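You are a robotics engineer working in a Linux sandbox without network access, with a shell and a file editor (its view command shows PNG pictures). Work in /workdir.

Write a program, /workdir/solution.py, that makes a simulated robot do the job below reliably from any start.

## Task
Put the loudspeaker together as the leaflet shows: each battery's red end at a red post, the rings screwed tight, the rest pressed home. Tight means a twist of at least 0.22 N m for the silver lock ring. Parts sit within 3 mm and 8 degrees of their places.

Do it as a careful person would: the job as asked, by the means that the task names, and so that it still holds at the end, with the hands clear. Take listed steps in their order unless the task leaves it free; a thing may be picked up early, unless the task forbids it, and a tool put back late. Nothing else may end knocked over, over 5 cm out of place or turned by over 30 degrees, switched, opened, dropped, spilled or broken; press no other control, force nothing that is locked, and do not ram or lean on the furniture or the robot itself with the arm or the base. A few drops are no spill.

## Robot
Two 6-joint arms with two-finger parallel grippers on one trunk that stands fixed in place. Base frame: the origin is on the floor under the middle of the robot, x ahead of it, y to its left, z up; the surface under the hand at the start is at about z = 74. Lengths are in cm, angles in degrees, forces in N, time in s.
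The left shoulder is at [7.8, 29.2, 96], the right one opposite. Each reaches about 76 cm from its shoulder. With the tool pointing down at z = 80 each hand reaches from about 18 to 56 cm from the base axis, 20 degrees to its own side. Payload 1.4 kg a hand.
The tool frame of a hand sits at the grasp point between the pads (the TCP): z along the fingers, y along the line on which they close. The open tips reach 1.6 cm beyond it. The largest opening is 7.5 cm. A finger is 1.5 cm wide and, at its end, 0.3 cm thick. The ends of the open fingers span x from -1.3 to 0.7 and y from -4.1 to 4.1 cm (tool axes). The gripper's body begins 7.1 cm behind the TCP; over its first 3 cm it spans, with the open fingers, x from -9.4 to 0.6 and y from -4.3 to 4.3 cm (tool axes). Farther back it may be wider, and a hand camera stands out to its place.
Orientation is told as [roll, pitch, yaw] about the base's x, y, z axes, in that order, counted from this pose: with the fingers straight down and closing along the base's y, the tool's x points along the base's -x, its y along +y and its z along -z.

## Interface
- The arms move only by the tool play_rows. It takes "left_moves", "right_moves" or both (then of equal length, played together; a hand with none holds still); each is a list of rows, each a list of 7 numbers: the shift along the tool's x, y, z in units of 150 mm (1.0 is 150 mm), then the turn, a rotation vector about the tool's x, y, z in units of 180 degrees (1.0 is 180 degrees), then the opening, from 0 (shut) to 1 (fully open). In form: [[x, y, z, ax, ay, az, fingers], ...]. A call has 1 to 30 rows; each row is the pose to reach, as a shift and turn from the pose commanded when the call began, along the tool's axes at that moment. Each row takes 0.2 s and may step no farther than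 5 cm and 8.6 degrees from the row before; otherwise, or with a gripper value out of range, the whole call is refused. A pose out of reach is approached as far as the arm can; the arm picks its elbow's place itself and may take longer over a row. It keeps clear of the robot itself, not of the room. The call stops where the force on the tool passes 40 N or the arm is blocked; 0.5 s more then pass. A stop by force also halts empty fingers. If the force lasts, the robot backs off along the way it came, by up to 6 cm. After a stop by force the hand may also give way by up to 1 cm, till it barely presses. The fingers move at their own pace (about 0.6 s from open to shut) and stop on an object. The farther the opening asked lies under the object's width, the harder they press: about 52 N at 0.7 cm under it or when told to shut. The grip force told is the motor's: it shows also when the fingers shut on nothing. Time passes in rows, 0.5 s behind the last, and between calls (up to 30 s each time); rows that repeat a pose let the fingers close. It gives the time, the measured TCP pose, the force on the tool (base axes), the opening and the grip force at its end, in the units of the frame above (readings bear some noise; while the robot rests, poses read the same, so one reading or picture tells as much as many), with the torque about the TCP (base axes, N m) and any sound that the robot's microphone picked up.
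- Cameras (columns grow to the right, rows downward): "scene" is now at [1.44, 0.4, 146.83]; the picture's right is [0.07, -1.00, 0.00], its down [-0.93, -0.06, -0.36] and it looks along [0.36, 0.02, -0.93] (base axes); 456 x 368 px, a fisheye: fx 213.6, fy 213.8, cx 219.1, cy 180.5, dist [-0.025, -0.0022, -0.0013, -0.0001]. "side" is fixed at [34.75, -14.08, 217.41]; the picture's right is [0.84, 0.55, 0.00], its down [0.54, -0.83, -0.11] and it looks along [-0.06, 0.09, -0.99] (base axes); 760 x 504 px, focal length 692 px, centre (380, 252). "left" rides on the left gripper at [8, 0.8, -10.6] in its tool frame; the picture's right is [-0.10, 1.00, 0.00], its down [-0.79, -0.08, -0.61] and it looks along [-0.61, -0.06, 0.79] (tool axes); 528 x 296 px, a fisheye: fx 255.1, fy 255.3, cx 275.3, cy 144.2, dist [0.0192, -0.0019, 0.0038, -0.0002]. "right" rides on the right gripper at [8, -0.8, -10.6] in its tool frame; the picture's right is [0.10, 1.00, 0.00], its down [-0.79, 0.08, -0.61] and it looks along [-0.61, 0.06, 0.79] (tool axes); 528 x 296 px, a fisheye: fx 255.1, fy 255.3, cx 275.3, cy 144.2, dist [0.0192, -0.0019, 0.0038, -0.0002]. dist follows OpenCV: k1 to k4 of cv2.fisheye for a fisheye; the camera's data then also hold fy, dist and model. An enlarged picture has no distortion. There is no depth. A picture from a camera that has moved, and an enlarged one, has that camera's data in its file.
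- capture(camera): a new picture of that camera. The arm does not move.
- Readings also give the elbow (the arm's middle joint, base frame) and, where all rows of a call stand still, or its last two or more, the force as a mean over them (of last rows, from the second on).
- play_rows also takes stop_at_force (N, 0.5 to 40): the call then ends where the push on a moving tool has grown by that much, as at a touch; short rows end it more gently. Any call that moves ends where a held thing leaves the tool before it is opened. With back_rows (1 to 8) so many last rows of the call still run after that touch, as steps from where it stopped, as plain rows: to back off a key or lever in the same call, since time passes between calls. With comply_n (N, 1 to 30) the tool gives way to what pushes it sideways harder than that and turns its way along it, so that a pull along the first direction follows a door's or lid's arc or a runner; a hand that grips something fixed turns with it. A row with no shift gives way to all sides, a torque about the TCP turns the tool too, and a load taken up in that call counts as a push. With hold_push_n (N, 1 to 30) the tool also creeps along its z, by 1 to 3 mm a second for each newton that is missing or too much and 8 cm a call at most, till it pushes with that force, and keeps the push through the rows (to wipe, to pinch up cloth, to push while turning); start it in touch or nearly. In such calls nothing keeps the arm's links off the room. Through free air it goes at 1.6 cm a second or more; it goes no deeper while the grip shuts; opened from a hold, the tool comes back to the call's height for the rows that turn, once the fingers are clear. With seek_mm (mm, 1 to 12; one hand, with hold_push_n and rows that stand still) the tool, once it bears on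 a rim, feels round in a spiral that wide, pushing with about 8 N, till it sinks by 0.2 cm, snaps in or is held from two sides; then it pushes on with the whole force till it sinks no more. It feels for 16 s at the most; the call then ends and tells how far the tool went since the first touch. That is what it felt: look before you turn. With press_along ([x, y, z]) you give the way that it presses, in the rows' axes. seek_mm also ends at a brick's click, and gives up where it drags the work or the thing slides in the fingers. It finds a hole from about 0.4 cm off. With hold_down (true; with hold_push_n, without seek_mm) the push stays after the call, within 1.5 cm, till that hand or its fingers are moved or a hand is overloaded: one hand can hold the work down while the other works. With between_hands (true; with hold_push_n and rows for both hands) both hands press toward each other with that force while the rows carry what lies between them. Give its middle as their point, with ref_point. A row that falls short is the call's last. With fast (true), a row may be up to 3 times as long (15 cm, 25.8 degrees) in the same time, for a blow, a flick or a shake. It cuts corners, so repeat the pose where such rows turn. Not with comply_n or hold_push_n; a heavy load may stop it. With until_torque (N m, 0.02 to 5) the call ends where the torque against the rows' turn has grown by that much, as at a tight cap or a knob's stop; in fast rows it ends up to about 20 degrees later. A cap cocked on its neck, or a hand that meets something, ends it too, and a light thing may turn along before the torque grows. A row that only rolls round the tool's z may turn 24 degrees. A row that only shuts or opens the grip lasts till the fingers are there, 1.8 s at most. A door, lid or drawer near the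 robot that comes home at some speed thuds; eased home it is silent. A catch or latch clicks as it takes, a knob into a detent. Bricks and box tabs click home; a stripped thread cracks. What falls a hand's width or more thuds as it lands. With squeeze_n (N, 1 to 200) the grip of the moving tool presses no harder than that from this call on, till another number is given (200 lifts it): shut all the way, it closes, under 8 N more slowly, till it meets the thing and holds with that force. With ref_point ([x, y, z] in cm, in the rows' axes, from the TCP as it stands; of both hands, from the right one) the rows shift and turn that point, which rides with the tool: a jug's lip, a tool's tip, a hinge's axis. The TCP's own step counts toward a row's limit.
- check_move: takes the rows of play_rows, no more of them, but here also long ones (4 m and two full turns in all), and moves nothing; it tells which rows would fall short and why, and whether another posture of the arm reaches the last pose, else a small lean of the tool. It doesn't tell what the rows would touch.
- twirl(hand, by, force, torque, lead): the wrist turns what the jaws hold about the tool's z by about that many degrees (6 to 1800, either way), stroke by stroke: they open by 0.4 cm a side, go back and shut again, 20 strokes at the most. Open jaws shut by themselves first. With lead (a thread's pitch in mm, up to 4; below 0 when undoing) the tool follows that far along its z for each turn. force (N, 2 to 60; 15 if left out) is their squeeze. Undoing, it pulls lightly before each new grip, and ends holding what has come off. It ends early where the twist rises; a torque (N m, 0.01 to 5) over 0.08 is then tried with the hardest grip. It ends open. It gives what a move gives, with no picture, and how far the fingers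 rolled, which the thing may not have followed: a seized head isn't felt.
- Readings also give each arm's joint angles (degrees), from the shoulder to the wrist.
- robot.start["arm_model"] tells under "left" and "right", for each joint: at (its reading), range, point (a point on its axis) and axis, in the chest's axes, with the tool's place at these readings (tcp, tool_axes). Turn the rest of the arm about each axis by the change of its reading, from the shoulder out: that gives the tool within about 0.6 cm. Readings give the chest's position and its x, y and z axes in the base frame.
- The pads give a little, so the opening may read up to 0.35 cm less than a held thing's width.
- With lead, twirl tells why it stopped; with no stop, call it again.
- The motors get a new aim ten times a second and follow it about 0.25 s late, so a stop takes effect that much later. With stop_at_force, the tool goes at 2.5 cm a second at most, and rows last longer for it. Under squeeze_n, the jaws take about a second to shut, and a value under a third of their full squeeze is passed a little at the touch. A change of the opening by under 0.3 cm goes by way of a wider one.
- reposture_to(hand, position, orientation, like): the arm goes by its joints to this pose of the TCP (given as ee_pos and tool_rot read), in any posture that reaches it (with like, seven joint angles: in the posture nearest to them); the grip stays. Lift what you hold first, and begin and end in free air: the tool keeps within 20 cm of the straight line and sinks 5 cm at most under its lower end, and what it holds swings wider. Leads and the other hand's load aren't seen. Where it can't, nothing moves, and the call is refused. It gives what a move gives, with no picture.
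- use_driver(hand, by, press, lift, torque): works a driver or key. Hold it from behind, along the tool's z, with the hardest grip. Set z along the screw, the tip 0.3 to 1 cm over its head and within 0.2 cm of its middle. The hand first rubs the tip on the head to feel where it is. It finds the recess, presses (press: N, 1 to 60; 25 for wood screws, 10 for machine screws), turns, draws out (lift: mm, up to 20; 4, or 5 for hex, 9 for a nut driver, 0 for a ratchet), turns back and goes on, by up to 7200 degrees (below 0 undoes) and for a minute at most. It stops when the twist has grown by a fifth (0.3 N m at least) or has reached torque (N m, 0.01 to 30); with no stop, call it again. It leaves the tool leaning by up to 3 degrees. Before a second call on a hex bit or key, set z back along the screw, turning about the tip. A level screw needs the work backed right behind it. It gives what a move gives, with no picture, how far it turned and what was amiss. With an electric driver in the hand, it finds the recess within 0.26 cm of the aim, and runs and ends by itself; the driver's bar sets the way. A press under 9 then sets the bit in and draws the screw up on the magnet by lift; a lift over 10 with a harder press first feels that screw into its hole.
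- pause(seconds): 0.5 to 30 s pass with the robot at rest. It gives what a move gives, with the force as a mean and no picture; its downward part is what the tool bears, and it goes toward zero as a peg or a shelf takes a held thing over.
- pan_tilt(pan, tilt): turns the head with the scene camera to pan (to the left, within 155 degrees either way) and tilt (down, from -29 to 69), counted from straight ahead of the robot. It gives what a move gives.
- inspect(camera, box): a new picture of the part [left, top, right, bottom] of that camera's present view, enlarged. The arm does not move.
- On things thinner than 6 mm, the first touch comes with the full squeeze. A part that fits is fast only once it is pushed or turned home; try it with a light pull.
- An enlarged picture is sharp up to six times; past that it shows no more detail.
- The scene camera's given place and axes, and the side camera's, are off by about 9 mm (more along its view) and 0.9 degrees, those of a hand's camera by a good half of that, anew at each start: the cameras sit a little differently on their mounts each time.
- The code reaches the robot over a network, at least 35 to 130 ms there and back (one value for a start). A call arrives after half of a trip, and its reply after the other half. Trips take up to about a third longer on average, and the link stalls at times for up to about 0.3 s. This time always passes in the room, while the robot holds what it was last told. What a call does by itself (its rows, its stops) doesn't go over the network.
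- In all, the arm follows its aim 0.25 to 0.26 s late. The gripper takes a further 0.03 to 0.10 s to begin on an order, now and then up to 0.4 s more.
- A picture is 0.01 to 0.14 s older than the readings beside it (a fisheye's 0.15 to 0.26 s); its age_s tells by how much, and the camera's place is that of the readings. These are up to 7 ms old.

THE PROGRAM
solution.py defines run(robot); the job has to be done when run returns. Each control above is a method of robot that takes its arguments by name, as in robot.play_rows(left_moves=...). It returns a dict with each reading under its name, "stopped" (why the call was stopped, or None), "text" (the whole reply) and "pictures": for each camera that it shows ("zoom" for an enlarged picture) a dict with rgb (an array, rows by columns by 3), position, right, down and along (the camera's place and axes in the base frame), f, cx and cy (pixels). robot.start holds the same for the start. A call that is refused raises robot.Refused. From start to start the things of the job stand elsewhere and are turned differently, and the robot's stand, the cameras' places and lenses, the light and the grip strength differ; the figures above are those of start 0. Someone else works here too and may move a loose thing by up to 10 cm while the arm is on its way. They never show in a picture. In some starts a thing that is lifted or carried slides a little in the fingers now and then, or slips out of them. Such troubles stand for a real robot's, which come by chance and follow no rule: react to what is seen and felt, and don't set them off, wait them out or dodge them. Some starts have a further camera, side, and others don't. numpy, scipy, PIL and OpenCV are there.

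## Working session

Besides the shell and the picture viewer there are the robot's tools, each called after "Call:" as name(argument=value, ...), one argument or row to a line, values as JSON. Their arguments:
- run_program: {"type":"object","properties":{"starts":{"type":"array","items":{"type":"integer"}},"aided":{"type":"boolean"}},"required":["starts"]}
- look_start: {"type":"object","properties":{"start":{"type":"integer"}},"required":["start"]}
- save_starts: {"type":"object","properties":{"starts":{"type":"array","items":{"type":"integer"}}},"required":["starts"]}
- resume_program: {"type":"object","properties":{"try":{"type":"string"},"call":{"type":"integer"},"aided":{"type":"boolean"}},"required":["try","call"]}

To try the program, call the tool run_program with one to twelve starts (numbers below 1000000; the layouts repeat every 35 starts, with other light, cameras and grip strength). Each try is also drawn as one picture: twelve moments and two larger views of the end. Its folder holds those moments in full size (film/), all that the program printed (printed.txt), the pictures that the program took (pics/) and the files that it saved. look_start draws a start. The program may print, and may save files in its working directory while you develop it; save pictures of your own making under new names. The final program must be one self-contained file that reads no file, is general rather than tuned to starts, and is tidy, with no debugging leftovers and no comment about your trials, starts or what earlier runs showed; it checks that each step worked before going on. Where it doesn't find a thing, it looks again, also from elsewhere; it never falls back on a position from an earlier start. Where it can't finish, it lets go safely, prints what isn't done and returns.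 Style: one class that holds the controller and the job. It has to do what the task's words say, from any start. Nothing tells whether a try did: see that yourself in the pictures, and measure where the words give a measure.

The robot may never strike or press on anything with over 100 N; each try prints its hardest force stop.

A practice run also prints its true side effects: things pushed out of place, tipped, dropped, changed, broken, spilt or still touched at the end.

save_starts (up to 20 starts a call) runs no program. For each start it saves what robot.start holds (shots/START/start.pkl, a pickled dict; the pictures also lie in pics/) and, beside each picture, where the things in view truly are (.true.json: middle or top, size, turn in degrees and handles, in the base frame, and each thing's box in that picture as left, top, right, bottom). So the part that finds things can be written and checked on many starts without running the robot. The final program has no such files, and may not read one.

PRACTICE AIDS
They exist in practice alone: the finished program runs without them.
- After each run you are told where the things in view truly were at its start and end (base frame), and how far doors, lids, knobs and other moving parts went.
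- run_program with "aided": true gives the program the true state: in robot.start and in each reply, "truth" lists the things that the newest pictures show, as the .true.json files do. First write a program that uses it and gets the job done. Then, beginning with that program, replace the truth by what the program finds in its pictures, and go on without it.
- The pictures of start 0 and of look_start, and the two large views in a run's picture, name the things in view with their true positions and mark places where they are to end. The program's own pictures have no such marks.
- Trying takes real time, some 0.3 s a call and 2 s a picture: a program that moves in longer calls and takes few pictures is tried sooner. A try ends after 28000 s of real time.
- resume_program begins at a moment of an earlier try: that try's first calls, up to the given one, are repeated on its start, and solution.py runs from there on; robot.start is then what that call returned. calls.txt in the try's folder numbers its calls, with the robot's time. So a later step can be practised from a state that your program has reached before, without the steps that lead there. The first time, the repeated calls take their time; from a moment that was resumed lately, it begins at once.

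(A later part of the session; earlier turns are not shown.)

```bash
cd /workdir && cat dev/kitba.py dev/e3.py dev/showlog.py dev/armfit.py tile.py dumptruth.py; python3 dumptruth.py | head -120
```

```text
exec(open('dev/vis.py').read()); exec(open('dev/models.py').read())
import os,copy
KX={7:(42.2,.2),0:(47.2,5.2),10:(52.2,.2),4:(57.2,.2)}
D['case'].update(H=2.4,bh=2.7,qh=3.2,jh=.55,fl=.3,ah=1.0,eh=1.7,rh=1.,ph=1.7); D['board'].update(kh=1.3,ch=.95)
D['pos']=dict(bx=-9.5,by=0.,bz=0.,px=-17.8,py=0.,pz=.8)
def poses(D): p=D['pos']; return dict(case=np.eye(4),baffle=shift(p['bx'],p['by'],p['bz']),board=shift(p['px'],p['py'],p['pz']))
K=('case','baffle','board')
def shapes(): return {k:build_shape(solids(k,D[k]),.2) for k in K}
if os.path.exists('dev/kit.pkl'): D0,views=pickle.load(open('dev/kit.pkl','rb')); [D[k].update(D0[k]) for k in D0 if k in K+('pos',)]
else:
  S=shapes(); P=poses(D); B=[(S[k],P[k]) for k in K]; ea=lambda eye: visible_edges(B,eye)
  views=[]; mounts={}
  for run,s in [(f'007_start{s}',s) for s in KX]+[('006_start7',7)]:
    L=pickle.load(open(f'runs/{run}/log.pkl','rb'))
    for i,l in enumerate(L):
        if l['tag']=='finger4': mounts[s,l['cam']]=mount_of(l)[0]
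        if l['tag']=='kit' or (run[2]=='6' and i<11):
            h=l['cam']; v=pic_view(l['pic']); T=tool_pose(l['r'],h); v.pose=mounts[s,h].copy()
            mask_convex(v,gripper_pieces(7.5),4); v.pose=T@v.pose
            G=shift(*KX[s],75.1); eye=v.pose[:3,3]
            d=sight_lines(v,[264,264]); c=eye+d*(76-eye[2])/d[2] if run[2]=='6' else G[:3,3]+[-5,0,1]; piv=c-G[:3,3]
            hyp=[shift(c)@shift(unit(eye-c)*d)@turn(eye-c,a)@shift(-c)@G for a in(0,-3,3,-6,6) for d in(0,-1,1)]
            ps=search_pose(v,ea,hyp,piv,15,5,.15)[:2]
            r=max((fit_pose(v,ea,p,np.array([3,3,3,10,10,10.]),.4,piv) for p in ps),key=lambda r:r.support)
            print(run,i,round(r.support,2),end='; ',flush=True)
            v.pose=inverse(r.pose)@v.pose; v.image=v.image.astype(np.uint8); v.usable=v.usable.astype(np.uint8)
            views.append(dict(v=v,s=s,h=h,T=T,mount=mounts[s,h],q=l['r'][h+'_joint angles'],run=run,i=i,sup=r.support,cmd=l['cmd'][h],F=l['r'][h+'_ft_force']))
  pickle.dump((D,views),open('dev/kit.pkl','wb'))
fixed={('baffle',n) for n in 'L W t h bv cb ci hb cr'.split()}|{('board',n) for n in 'W L t sh'.split()}|{('pos','pz')}
names=[(k,n) for k in K+('pos',) for n in D[k] if (k,n) not in fixed and (k,n)!=('pos','bz')]
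def pts(D,S):
    P=poses(D);o=[]
    for k in K:
        a,b=[np.concatenate(x) for x in list(zip(*map(outline,solids(k,D[k]))))[:2]]
        o.append(apply(P[k],a[S[k].edge]*(1-S[k].share)+b[S[k].edge]*S[k].share))
    return o
for reach in eval(sys.argv[1]):
    S=shapes(); P=poses(D); B=[(S[k],P[k]) for k in K]; p0=pts(D,S); dP=[]
    for k,n in names:
        D2=copy.deepcopy(D); D2[k][n]+=1e-4; dP.append([(a-b)/1e-4 for a,b in zip(pts(D2,S),p0)])
    dP=[np.stack([d[j] for d in dP],-1) for j in range(3)]
    H=np.eye(len(names)+1)*30; H[-1,-1]=1e9 if len(sys.argv)<3 else 1; g=np.zeros(len(names)+1); sup=[]
    for w in views:
        v=Record(**vars(w['v'])); v.image=v.image.astype(np.float32); v.usable=v.usable.astype(np.float32); eye=v.pose[:3,3]
        parts=[visible_edges([B[j]],eye,B) for j in range(3)]; e=tuple(map(np.concatenate,zip(*parts)))
        r=fit_pose(v,lambda _:e,np.eye(4),np.array([3,3,3,10,10,10.]),.1); v.pose=w['v'].pose=inverse(r.pose)@v.pose; w['sup']=r.support; w['info']=r.information; sup.append(r.support)
        if r.support<.45: continue
        Jd=np.concatenate([dP[j][parts[j][3]] for j in range(3)])
        keep,px,n,ln=project_edges(v,e); rc=max(1,reach*v.f/np.median(np.linalg.norm(e[0][keep]-eye,axis=1)))
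        o,c=nearest_edges(contrast_image(v,.7),px,n,rc)
        loc=apply(inverse(v.pose),e[0][keep]); pull=(np.c_[n,-np.sum(n*loc[:,:2],1)/loc[:,2]]*v.f/loc[:,2:])@v.pose[:3,:3].T
        Jp=np.c_[pull,np.cross(e[0][keep],pull)]; J=np.c_[np.einsum('nk,nkd->nd',pull,Jd[keep]),np.sum((px-v.centre)*n,1)]
        W=np.sqrt(ln*c**2/(c**2+.04**2)/(1+(o/rc)**2))[:,None]
        Q,_=np.linalg.qr(Jp*W); J=J*W; J-=Q@(Q.T@J); H+=J.T@J; g+=J.T@(o*W[:,0])
    st=np.linalg.solve(H,g)
    for (k,n),x in zip(names,st): D[k][n]=round(D[k][n]+float(np.clip(1.5*x,-.15,.15)),3)
    for k,n in(('baffle','bv'),('baffle','hb'),('baffle','ci'),('baffle','cb')): D[k][n]=max(.02,D[k][n])
    print(reach,np.percentile(sup,[5,50,95]),abs(st).max(),names[abs(st[:-1]).argmax()],'df',st[-1],flush=True)
    pickle.dump((D,views),open('dev/kit.pkl','wb'))
for k in K+('pos',): print(k,D[k])
def run(robot):
    t0=time.time()
    c=C(robot); rng=np.random.default_rng(int(robot.start['left_ee_pos'][0]*100))
    b=[t for t in robot.start['truth'] if 'baffle' in t['name']][0]['centre']; K=np.array([b[0]+4.7,b[1],76.5])
    moves=[]
    om=c.move
    def mv(h,*a,**k):
        r=om(h,*a,**k); moves.append((h,c.cmd[h],c.pose(h),r[h+'_joint angles'],r[h+'_ft_force'],r[h+'_moment'],r['t'])); return r
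    c.move=mv
    c.move('right',[26,-34,97],tool(0,0));c.move('left',[26,34,97],tool(0,0))
    for h in SIDE:
        s=SIDE[h]
        c.move(h,[K[0]-3,K[1]+s*18,100],tool(0,75))
        for w in(7.5,4,1.5,0):
            c.grip(h,w); c.shot(h,[185,70,365,250],f'finger{w}')
        c.grip(h,7.5); c.move(h,[K[0]-8,K[1]+s*18,93],tool(0,20))
        n=0
        while n<11:
            p=np.array([rng.uniform(K[0]-18,K[0]+8),K[1]+s*rng.uniform(-5,28),rng.uniform(85,90)]); R=tool(rng.uniform(-130,60)*s,rng.uniform(-10,42),rng.normal()*5)
            if not ok(h,p,R,4): continue
            o=p+R@[8,0,-10.6]; v=R.T@(K-o); al=np.array([-.61,0,.79]); dn=np.array([-.79,0,-.61])
            if v@al<5 or abs(v[1]/(v@al))>.7 or not -.55<(v@dn)/(v@al)<-.1 or o[0]<14: continue
            p0,Ra=c.cmd[h]; rv=Rot.from_matrix(Ra.T@R).as_rotvec()
            if not all(ok(h,p0+(p-p0)*u,Ra@Rot.from_rotvec(rv*u).as_matrix(),1) for u in np.linspace(0.1,1,10)): continue
            c.move(h,p,R); zoom_hand(c,h,K,30,'kit'); n+=1
        for k in range(24):
            d=rng.normal(size=3)*[.1,.3,.6][k%3]; w=rng.normal(size=3)*[.3,.6,1.5][k%3]
            p=c.cmd[h][0]+d; R=Rot.from_rotvec(w,degrees=True).as_matrix()@c.cmd[h][1]
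            if ok(h,p,R) and p[2]>84.5: c.move(h,p,R,hold=k%2*2)
        c.move(h,[*c.cmd[h][0][:2],92]); c.move(h,[26,34*s,97],tool(0,0))
    c.log.append(dict(tag='moves',moves=moves,truth=robot.start['truth']))
    print(time.time()-t0)
    c.save()
import pickle,sys,cv2
sys.path.insert(0,'/workdir')
from tile import tile
L=pickle.load(open(sys.argv[1]+'/log.pkl','rb'))
idx=eval(sys.argv[2]); cols=int(sys.argv[3]); w=int(sys.argv[4]) if len(sys.argv)>4 else None
ims=[]
for i in idx:
    if i>=len(L): break
    im=L[i]['pic']['rgb'][...,::-1].copy(); cv2.putText(im,f"{i} {L[i]['tag']}",(3,14),0,0.5,(0,255,255),1); ims.append(im)
tile(ims,'/workdir/v.png',cols,w); print(len(L))
exec(open('dev/vis.py').read())
D,views=pickle.load(open('dev/kit.pkl','rb'))
KX={7:(42.2,.2),0:(47.2,5.2),10:(52.2,.2),4:(57.2,.2)}
def grav(h,q):
    F=joint_frames(h,q); ms=[(apply(F[1],[0,0,13]),1.4,1),(apply(F[2],[12,0,5]),1.0,2),(apply(F[3],[2,0,-4]),.45,3),(apply(F[4],[0,0,-2]),.4,4),(apply(F[5],[0,0,-7]),.7,5)]
    return np.array([sum(np.cross(p-F[j][:3,3],[0,0,-m*.098])@(F[j][:3,:3]@LINKS[j][1]) for p,m,k in ms if k>=j) for j in range(6)])
sets=[]
for s in KX:
  for h in SIDES:
    W=[w for w in views if w['s']==s and w['h']==h and w['sup']>.74 and w['run'][2]=='7']
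    for w in W:
        w['j']=solve_joints(h,w['T']); C=np.eye(4); C[:3,:3]=w['cmd'][1]; C[:3,3]=w['cmd'][0]; w['lag']=solve_joints(h,C)-w['j']; w['g']=grav(h,w['j'])
        w['Tt']=shift(*KX[s],75.1)@w['v'].pose@inverse(w['mount'])
    sets.append((s,h,W))
print(apart(forward(h,w['j']),w['T']),w['j'],w['q'],w['g'])
def model(h,w,x,g,opt):
    q=w['j']+x[:6]
    if 'sag' in opt: q=q+g[:6]*w['g']
    if 'sagi' in opt: q=q+x[18:24]*w['g']
    if 'lash' in opt: q=q+g[6:12]*np.tanh(w['lag']/.3)
    if 'gain' in opt: q=q+x[24:30]*(w['j']-[0,35,-10,-35,0,0])/100
    T=forward(h,q)
    if 'base' in opt: c=[6,30*SIDES[h],90]; T=shift(c)@twist(x[6:12]*[1,1,1,.0175,.0175,.0175])@shift(-np.array(c))@T
    if 'tool' in opt: T=T@twist(x[12:18]*[1,1,1,.0175,.0175,.0175])
    return T
for opt in eval(sys.argv[1]):
    g=np.zeros(12); Xs=[np.zeros(30) for _ in sets]
    def res(k,x,g): s,h,W=sets[k]; return np.array([untwist(inverse(w['Tt'])@model(h,w,x,g,opt))*[1,1,1,57.3,57.3,57.3] for w in W])
    sc=np.array([.1,.1,.1,.25,.25,.25]); pr=np.r_[[4]*6,[.3]*6,[.1,.1,.1,.4,.4,.4],[.2,.2,.2,.5,.5,.5],[2]*6]
    def f(z): return np.concatenate([np.r_[(res(k,z[12+30*k:42+30*k],z[:12])/sc).ravel(),z[12+30*k:42+30*k]/pr] for k in range(len(sets))]+[z[:12]/2])
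    n=[len(s[2])*6+30 for s in sets]; sp=np.zeros((sum(n)+12,12+30*len(sets))); sp[:,:12]=1
    for k in range(len(sets)): sp[sum(n[:k]):sum(n[:k+1]),12+30*k:42+30*k]=1
    z=least_squares(f,np.zeros(12+30*len(sets)),jac_sparsity=sp,loss='soft_l1',f_scale=2,max_nfev=12,x_scale='jac').x
    R=np.vstack([res(k,z[12+30*k:42+30*k],z[:12]) for k in range(len(sets))])
    print(opt,'rms',np.sqrt((R**2).mean(0)),'med',np.median(abs(R),0),'g',z[:12])
    if len(sys.argv)>2:
        for k in range(len(sets)): print(sets[k][:2],len(sets[k][2]),z[12+30*k:42+30*k][:18],np.sqrt((res(k,z[12+30*k:42+30*k],z[:12])**2).mean(0)))
import sys,cv2,numpy as np
def tile(files,out,cols=2,w=None):
    ims=[cv2.imread(f) if isinstance(f,str) else f for f in files]
    if w: ims=[cv2.resize(i,(w,int(i.shape[0]*w/i.shape[1])),interpolation=cv2.INTER_AREA if i.shape[1]>w else cv2.INTER_CUBIC) for i in ims]
    H=max(i.shape[0] for i in ims);W=max(i.shape[1] for i in ims)
    rows=(len(ims)+cols-1)//cols
    o=np.zeros((rows*H,cols*W,3),np.uint8)
    for k,i in enumerate(ims):
        o[k//cols*H:k//cols*H+i.shape[0],k%cols*W:k%cols*W+i.shape[1]]=i
        if isinstance(files[k],str): cv2.putText(o,files[k].split('/')[-1][:-4],(k%cols*W+3,k//cols*H+12),0,0.4,(0,255,255),1)
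    cv2.imwrite(out,o)
if __name__=='__main__':
    tile(sys.argv[4:],sys.argv[1],int(sys.argv[2]),int(sys.argv[3]) or None)
import json,glob,pickle
for s in range(20):
    th={}
    for f in glob.glob(f'shots/{s}/pics/*.true.json'):
        for t in json.load(open(f))['things']:
            th[(t['name'],tuple(t['centre']))]=t
    st=pickle.load(open(f'shots/{s}/start.pkl','rb'))
    print(s,list(st['pictures'].keys()),st['head pan, tilt'],len(th))
    print('  '+'; '.join(f"{k[0].split()[-1][:4]} {t['centre'][0]:.0f},{t['centre'][1]:.0f},{t['centre'][2]}"+(f" y{t['yaw']:.0f}" if k[0].split()[-1] in('battery','baffle','board','bumper') else '')+(f" T{t['tilt']}" if t['tilt'] else '') for k,t in sorted(th.items())))
0 ['scene', 'right', 'left', 'side'] [3.8, 68.8] 16
  boar 29,5,77.9 y-90; twee 25,-25,75.0 T67; twee 51,29,76.0; bump 32,-21,76.7 y120; bump 44,26,76.7 y35; batt 24,-6,75.6 y-32 T16; batt 24,20,75.6 y24 T158; gril 27,25,75.6; gril 33,-31,74.5; ring 38,39,74.9; ring 50,-14,76.0; baff 38,5,76.1 y-90; tube 56,30,75.1; woof 26,33,76.4; woof 41,-12,76.4; knob 34,-10,75.8
1 ['scene', 'right', 'left', 'side'] [10.0, 38.5] 16
  boar 39,0,77.9 y-90; twee 32,28,74.9 T180; twee 66,-4,74.9; bump 62,-22,76.7 y25; bump 67,-12,75.6 y160; batt 34,-8,75.5 y19 T12; batt 39,9,76.0 y-90; gril 35,-15,75.5 T27; gril 41,18,75.6; ring 45,-35,74.9; ring 49,28,76.0; baff 48,0,76.1 y-90; tube 70,-3,74.9 T81; woof 32,11,75.3; woof 43,-22,76.4; knob 53,-34,74.7
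2 ['scene', 'right', 'left', 'side'] [2.8, 56.4] 16
  boar 39,5,77.9 y-90; twee 34,-10,74.9; twee 40,30,76.0; bump 54,-11,76.7 y50; bump 58,22,76.7 y-123; batt 36,-0,76.0 y176 T2; batt 39,18,76.0 y170; gril 35,37,75.1 T14; gril 42,-27,74.5; ring 51,-29,74.9; ring 60,31,76.0; baff 48,5,76.1 y-90; tube 49,37,75.1; woof 32,-22,75.7 T59; woof 50,31,76.4; knob 36,-6,75.8
3 ['scene', 'right', 'left', 'side'] [29.8, 60.8] 16
  boar 44,0,77.9 y-90; twee 38,-9,74.9; twee 73,28,74.9; bump 38,20,75.4 y-180 T99; bump 70,-9,76.7 y138; batt 44,-15,76.0 y-56; batt 44,12,76.0 y-13; gril 40,-28,75.2 T19; gril 42,29,75.4 T25; ring 51,31,76.0 T23; ring 71,-25,75.8 T18; baff 53,-2,76.1 y-85; tube 69,8,76.2; woof 52,18,76.4; woof 60,-26,76.4; knob 38,-16,74.7
4 ['scene', 'right', 'left', 'side'] [3.2, 53.3] 16
  boar 39,0,77.9 y-90; twee 43,34,74.9; twee 57,-25,76.0; bump 59,25,76.7 y-150; bump 66,-13,76.3 y-117 T15; batt 31,17,74.9 y90; batt 39,-8,76.0 y-90; gril 31,32,74.5; gril 37,-30,75.2 T19; ring 51,-26,76.0; ring 51,26,76.0; baff 48,0,76.1 y-90; tube 37,8,76.2; woof 46,18,76.4; woof 67,-25,75.3; knob 31,-9,74.7
5 ['scene', 'right', 'left', 'side'] [20.3, 59.9] 16
  boar 29,-5,77.9 y-90; twee 30,-33,76.0; twee 39,11,76.0; bump 38,22,76.7 y90; bump 57,-22,74.8 y-166 T90; batt 27,9,76.0 y12; batt 29,-13,76.0 y-90; gril 25,28,74.5; gril 27,-25,75.6; ring 37,29,74.9; ring 41,-27,76.0; baff 38,-5,76.1 y-90; tube 30,13,76.2; woof 23,-15,75.3; woof 58,0,75.7 T59; knob 23,-32,74.7
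6 ['scene', 'right', 'left', 'side'] [2.1, 68.8] 16
  boar 29,0,77.9 y-90; twee 24,-3,74.9; twee 25,-29,75.0 T70; bump 42,-17,76.7 y47; bump 53,18,76.7 y100; batt 24,9,75.6 y37 T16; batt 27,-14,76.0 y78; gril 33,-19,75.6; gril 34,21,75.6; ring 41,-26,76.0; ring 41,30,76.0; baff 38,0,76.1 y-90; tube 54,27,76.2; woof 22,18,75.7 T59; woof 34,-36,75.3; knob 56,-18,74.7
7 ['scene', 'right', 'left', 'side'] [-14.9, 68.8] 16
  boar 24,0,77.9 y-90; twee 28,23,76.0; twee 28,-14,76.0; bump 23,-28,76.7 y110; bump 49,-7,76.7 y36; batt 24,-8,76.0 y-90; batt 24,14,76.0 y151; gril 20,-20,75.3 T21; gril 20,24,75.3 T22; ring 33,-28,76.0; ring 36,26,76.0; baff 33,0,76.1 y-90; tube 42,20,76.2; woof 29,35,75.3; woof 53,-15,75.7 T58; knob 37,-15,75.8
8 ['scene', 'right', 'left', 'side'] [-24.5, 68.8] 16
  boar 39,5,77.9 y-90; twee 35,11,75.0 T70; twee 48,-15,76.0; bump 34,-20,76.3 y93 T14; bump 63,28,76.7 y-12; batt 34,-4,75.5 y147 T14; batt 40,20,76.0 y68; gril 42,34,75.6; gril 64,-4,75.6; ring 46,-28,75.5 T12; ring 52,29,76.0; baff 48,5,76.1 y-90; tube 35,28,75.1; woof 34,-12,75.3; woof 64,13,76.4; knob 39,-11,75.8
9 ['scene', 'right', 'left', 'side'] [11.8, 40.3] 16
  boar 34,5,77.9 y-90; twee 52,-20,76.0; twee 58,28,76.0; bump 44,38,75.6 y158; bump 61,-15,76.3 y-50 T19; batt 34,-10,76.0 y-56; batt 34,14,76.0 y-90; gril 33,-23,75.6; gril 40,23,75.6; ring 36,32,76.0; ring 47,-31,74.9; baff 45,8,76.1 y92; tube 62,15,75.1; woof 28,11,75.3; woof 42,-8,76.4; knob 62,1,74.7
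10 ['scene', 'right', 'left', 'side'] [-19.6, 48.3] 16
  boar 34,0,77.9 y-90; twee 36,-6,76.0; twee 63,4,74.9; bump 44,29,76.7 y60; bump 57,-26,76.7 y93; batt 27,-8,74.9 y46 T68; batt 30,8,75.7 y11 T15; gril 28,-20,74.5; gril 31,30,75.2 T18; ring 46,-20,76.0; ring 57,26,76.0; baff 43,0,76.1 y-90; tube 36,30,76.2; woof 27,16,75.3; woof 33,-29,76.4; knob 36,-22,75.8
11 ['scene', 'right', 'left', 'side'] [-12.9, 51.6] 16
  boar 39,0,77.9 y-90; twee 40,16,76.0; twee 49,-33,74.9; bump 48,33,75.6 y71; bump 65,-7,76.7 y156; batt 39,-8,76.0 y-90; batt 48,15,76.0 y-95; gril 32,-15,74.5; gril 65,6,75.4 T23; ring 55,25,76.0; ring 65,-22,76.0; baff 48,0,76.1 y-90; tube 38,28,76.2; woof 32,8,75.3; woof 38,-26,76.4; knob 54,-28,75.8
12 ['scene', 'right', 'left', 'side'] [32.5, 66.4] 16
  boar 29,5,77.9 y-90; twee 26,-25,76.0; twee 29,39,74.9; bump 38,-10,76.7 y-16; bump 52,28,76.7 y39; batt 22,-3,74.9 y-143; batt 23,13,74.9 y-76 T45; gril 25,-18,75.3 T22; gril 25,32,75.4 T24; ring 33,-23,76.0; ring 40,33,76.0; baff 38,5,76.1 y-90; tube 57,20,74.9 T81; woof 24,23,75.3; woof 54,4,76.4; knob 57,-9,74.7
13 ['scene', 'right', 'left', 'side'] [22.3, 48.9] 16
  boar 44,10,77.9 y-90; twee 48,45,74.9; twee 50,-23,74.9; bump 50,-9,76.7 y-144; bump 73,36,75.6 y-39; batt 39,-1,75.6 y-6 T13; batt 43,23,76.0 y-59; gril 38,14,74.5; gril 44,-22,74.5; ring 55,43,74.9; ring 59,-8,76.0; baff 53,10,76.1 y-90; tube 55,33,76.2; woof 44,33,76.4; woof 72,21,75.3; knob 56,-16,75.8
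14 ['scene', 'right', 'left', 'side'] [20.0, 68.8] 16
  boar 39,-5,77.9 y-90; twee 46,30,74.9; twee 64,-13,76.0; bump 52,13,76.7 y-37; bump 68,-25,74.8 y-130 T90; batt 31,-1,74.9 y-85; batt 40,-20,76.0 y140; gril 32,11,74.5; gril 58,-23,75.6; ring 44,-41,74.9; ring 51,21,76.0; baff 48,-5,76.1 y-90; tube 52,27,75.1; woof 40,20,76.4; woof 49,-32,76.4; knob 60,-33,75.8
15 ['scene', 'right', 'left', 'side'] [-28.3, 55.4] 16
  boar 29,-5,77.9 y-90; twee 32,7,76.0; twee 57,24,74.9; bump 28,17,76.7 y70; bump 44,-23,76.7 y-54; batt 23,8,74.9 y-47; batt 29,-13,76.0 y-90; gril 23,-27,74.5; gril 25,27,75.1 T14; ring 40,-37,75.6 T14; ring 45,20,76.0; baff 38,-5,76.1 y-90; tube 32,30,75.1; woof 22,-2,75.3; woof 30,-34,76.4; knob 31,-22,75.8
16 ['scene', 'right', 'left', 'side'] [3.1, 68.8] 16
  boar 29,-5,77.9 y-90; twee 22,-6,74.9; twee 23,0,74.9; bump 32,-37,74.8 y-90 T90; bump 57,-2,74.8 y20 T90; batt 23,-11,75.5 y-169 T11; batt 23,11,75.5 y-29 T12; gril 24,-17,75.2 T17; gril 29,25,75.6; ring 41,-31,76.0; ring 50,20,76.0; baff 38,-8,76.1 y-97; tube 56,18,75.1; woof 40,16,76.4; woof 57,-32,75.3; knob 27,-37,74.9 T90
17 ['scene', 'right', 'left', 'side'] [6.1, 61.4] 16
  boar 29,-10,77.9 y-90; twee 21,11,74.9; twee 57,-23,74.9; bump 28,-21,76.7 y98; bump 28,21,75.6 y81; batt 24,6,75.6 y-160 T13; batt 24,-17,75.7 y170 T15; gril 23,-2,74.5; gril 26,-34,75.6; ring 38,-33,76.0; ring 39,24,74.9; baff 38,-10,76.1 y-90; tube 57,12,74.9 T81; woof 30,12,76.4; woof 42,-44,75.3; knob 47,-32,75.8
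18 ['scene', 'right', 'left', 'side'] [-31.1, 63.9] 16
  boar 39,-5,77.9 y-90; twee 31,0,74.9; twee 40,-24,76.0; bump 66,-16,75.6 y4; bump 66,4,75.6 y167; batt 34,-12,75.6 y-1 T13; batt 35,8,75.8 y-2 T17; gril 39,24,75.6; gril 63,-30,75.6; ring 44,-39,74.9; ring 48,25,76.0; baff 48,-5,76.1 y-90; tube 67,20,75.1; woof 54,-28,76.4; woof 57,21,76.4; knob 44,-19,75.8
19 ['scene', 'right', 'left', 'side'] [-17.7, 38.8] 16
  boar 39,5,77.9 y-90; twee 37,12,76.0; twee 66,32,75.0 T70; bump 34,37,74.8 y-81 T90; bump 36,-20,76.7 y-13; batt 38,24,76.0 y-51; batt 39,-3,76.0 y-90; gril 42,34,75.6; gril 48,-33,74.5; ring 47,-21,76.0; ring 51,35,76.0; baff 48,5,76.1 y-90; tube 66,20,75.1; woof 47,24,76.4; woof 63,-18,76.4; knob 54,-30,74.7
```

View /workdir/start0/pics/000_scene.png

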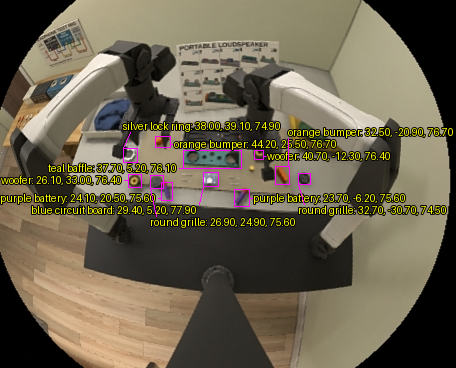

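```bash
cd /workdir && ls runs/004_start0/pics runs/006_start7 && python3 dev/showlog.py runs/006_start7 '11 12 13 14 15 16 17 18 21 22 19 20 23 24 25 5' 4 400 || cat dev/showlog.py
```

```text
runs/004_start0/pics:
000_left.json
000_left.png
000_right.json
000_right.png
000_scene.json
000_scene.png
000_side.json
000_side.png
005_scene.json
005_scene.png
006_zoom.json
006_zoom.png
007_zoom.json
007_zoom.png
008_zoom.json
008_zoom.png
009_zoom.json
009_zoom.png
010_zoom.json
010_zoom.png
011_zoom.json
011_zoom.png
012_zoom.json
012_zoom.png
013_zoom.json
013_zoom.png
015_right.json
015_right.png

runs/006_start7:
calls.txt
film
film.png
log.pkl
pics
printed.txt
solution.py
import pickle,sys,cv2
sys.path.insert(0,'/workdir')
from tile import tile
L=pickle.load(open(sys.argv[1]+'/log.pkl','rb'))
idx=eval(sys.argv[2]); cols=int(sys.argv[3]); w=int(sys.argv[4]) if len(sys.argv)>4 else None
ims=[]
for i in idx:
    if i>=len(L): break
    im=L[i]['pic']['rgb'][...,::-1].copy(); cv2.putText(im,f"{i} {L[i]['tag']}",(3,14),0,0.5,(0,255,255),1); ims.append(im)
tile(ims,'/workdir/v.png',cols,w); print(len(L))Traceback (most recent call last):
  File "/workdir/dev/showlog.py", line 5, in <module>
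    idx=eval(sys.argv[2]); cols=int(sys.argv[3]); w=int(sys.argv[4]) if len(sys.argv)>4 else None
  File "<string>", line 1
    11 12 13 14 15 16 17 18 21 22 19 20 23 24 25 5
       ^^
SyntaxError: invalid syntax
```

```bash
cd /workdir && python3 dev/showlog.py runs/006_start7 '[11,12,13,14,15,16,17,18,21,22,19,20,23,24,25,5]' 4 440; cat dev/e2.py
```

```text
31
def run(robot):
    t0=time.time()
    c=C(robot)
    c.move('right',[25,-36,98],tool(0,0))
    def view(h,p,yaw,tilt,targets):
        R=tool(yaw,tilt)
        if not ok(h,p,R): print('unreach',p,yaw,tilt); return
        c.move(h,[*c.cmd[h][0][:2],max(c.cmd[h][0][2],90)])
        c.move(h,[*p[:2],max(p[2],90)],R)
        c.move(h,p,R)
        for t,P,s in targets: zoom_hand(c,h,P,s,f'{t}_{yaw}_{tilt}')
    view('left',[45,0,92],0,0,[('case',[42,0,77],30),('caseL',[42,7,77],13),('caseR',[42,-7,77],13),('caseM',[42,0,77],9)])
    view('left',[34,0,88],0,0,[('baffle',[33,0,77],26),('board',[33,0,77],9)])
    view('left',[26,0,86],0,0,[('board',[24.4,0,78],9),('bat',[24.4,-8,76],10)])
    view('left',[36,0,85],0,25,[('case',[42,0,77],30),('caseL',[42,8,77],12),('caseR',[42,-8,77],12),('baffleL',[33,7,77],11)])
    view('left',[40,12,84],-90,25,[('case',[42,7,77],12),('baffle',[33,7,77],11)])
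    view('left',[22,7,83],-80,25,[('board',[24.4,0,78],9)])
    view('left',[38,21,81],-20,28,[('tube',[41.9,20,76],5)])
    view('left',[43,20,82],0,0,[('tube',[41.9,20,76],5)])
    view('left',[36,26,83],0,0,[('ring',[35.7,26.2,76],9)])
    view('left',[33,30,81],-50,28,[('ring',[35.7,26.2,76],9)])
    view('left',[29,23,82],0,0,[('tweeter',[27.9,22.9,76],5)])
    view('left',[27,26,81],-70,28,[('tweeter',[27.9,22.9,76],5)])
    view('left',[30,35,82],0,0,[('woofer',[28.8,35.1,75.3],8)])
    view('left',[29,32,81],60,28,[('woofer',[28.8,35.1,75.3],8)])
    c.move('left',[35,12,95],tool(0,0))
    view('right',[38,-15,82],0,0,[('knob',[37.1,-14.7,75.8],5)])
    view('right',[34,-17,81],30,28,[('knob',[37.1,-14.7,75.8],5)])
    view('right',[50,-15,81],0,25,[('woofer',[53.1,-14.6,75.7],8)])
    view('right',[52,-18,82],70,25,[('woofer',[53.1,-14.6,75.7],8)])
    view('right',[47,-10,83],50,20,[('bumper',[49.2,-7.2,76.7],9)])
    view('right',[22,-20,83],90,0,[('grille',[19.8,-20.4,75.3],8)])
    view('right',[20,-23,81],90,28,[('grille',[19.8,-20.4,75.3],8)])
    # fingers of the left hand from the side and the front
    c.move('right',[25,-23,92]); c.move('left',[35,8,90],tool(0,0))
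    c.move('right',[34,-8,96],tool(90,45)); zoom_hand(c,'right',[36,6,95],24,'side'); zoom_hand(c,'right',[35,4,91],9,'side')
    c.move('left',[35,8,90],tool(-90,0)); zoom_hand(c,'right',[35,8,95],24,'front');zoom_hand(c,'right',[35,8,91],12,'front')
    c.grip('left',0); zoom_hand(c,'right',[35,8,91],9,'front')
    print(time.time()-t0)
    c.save()
```

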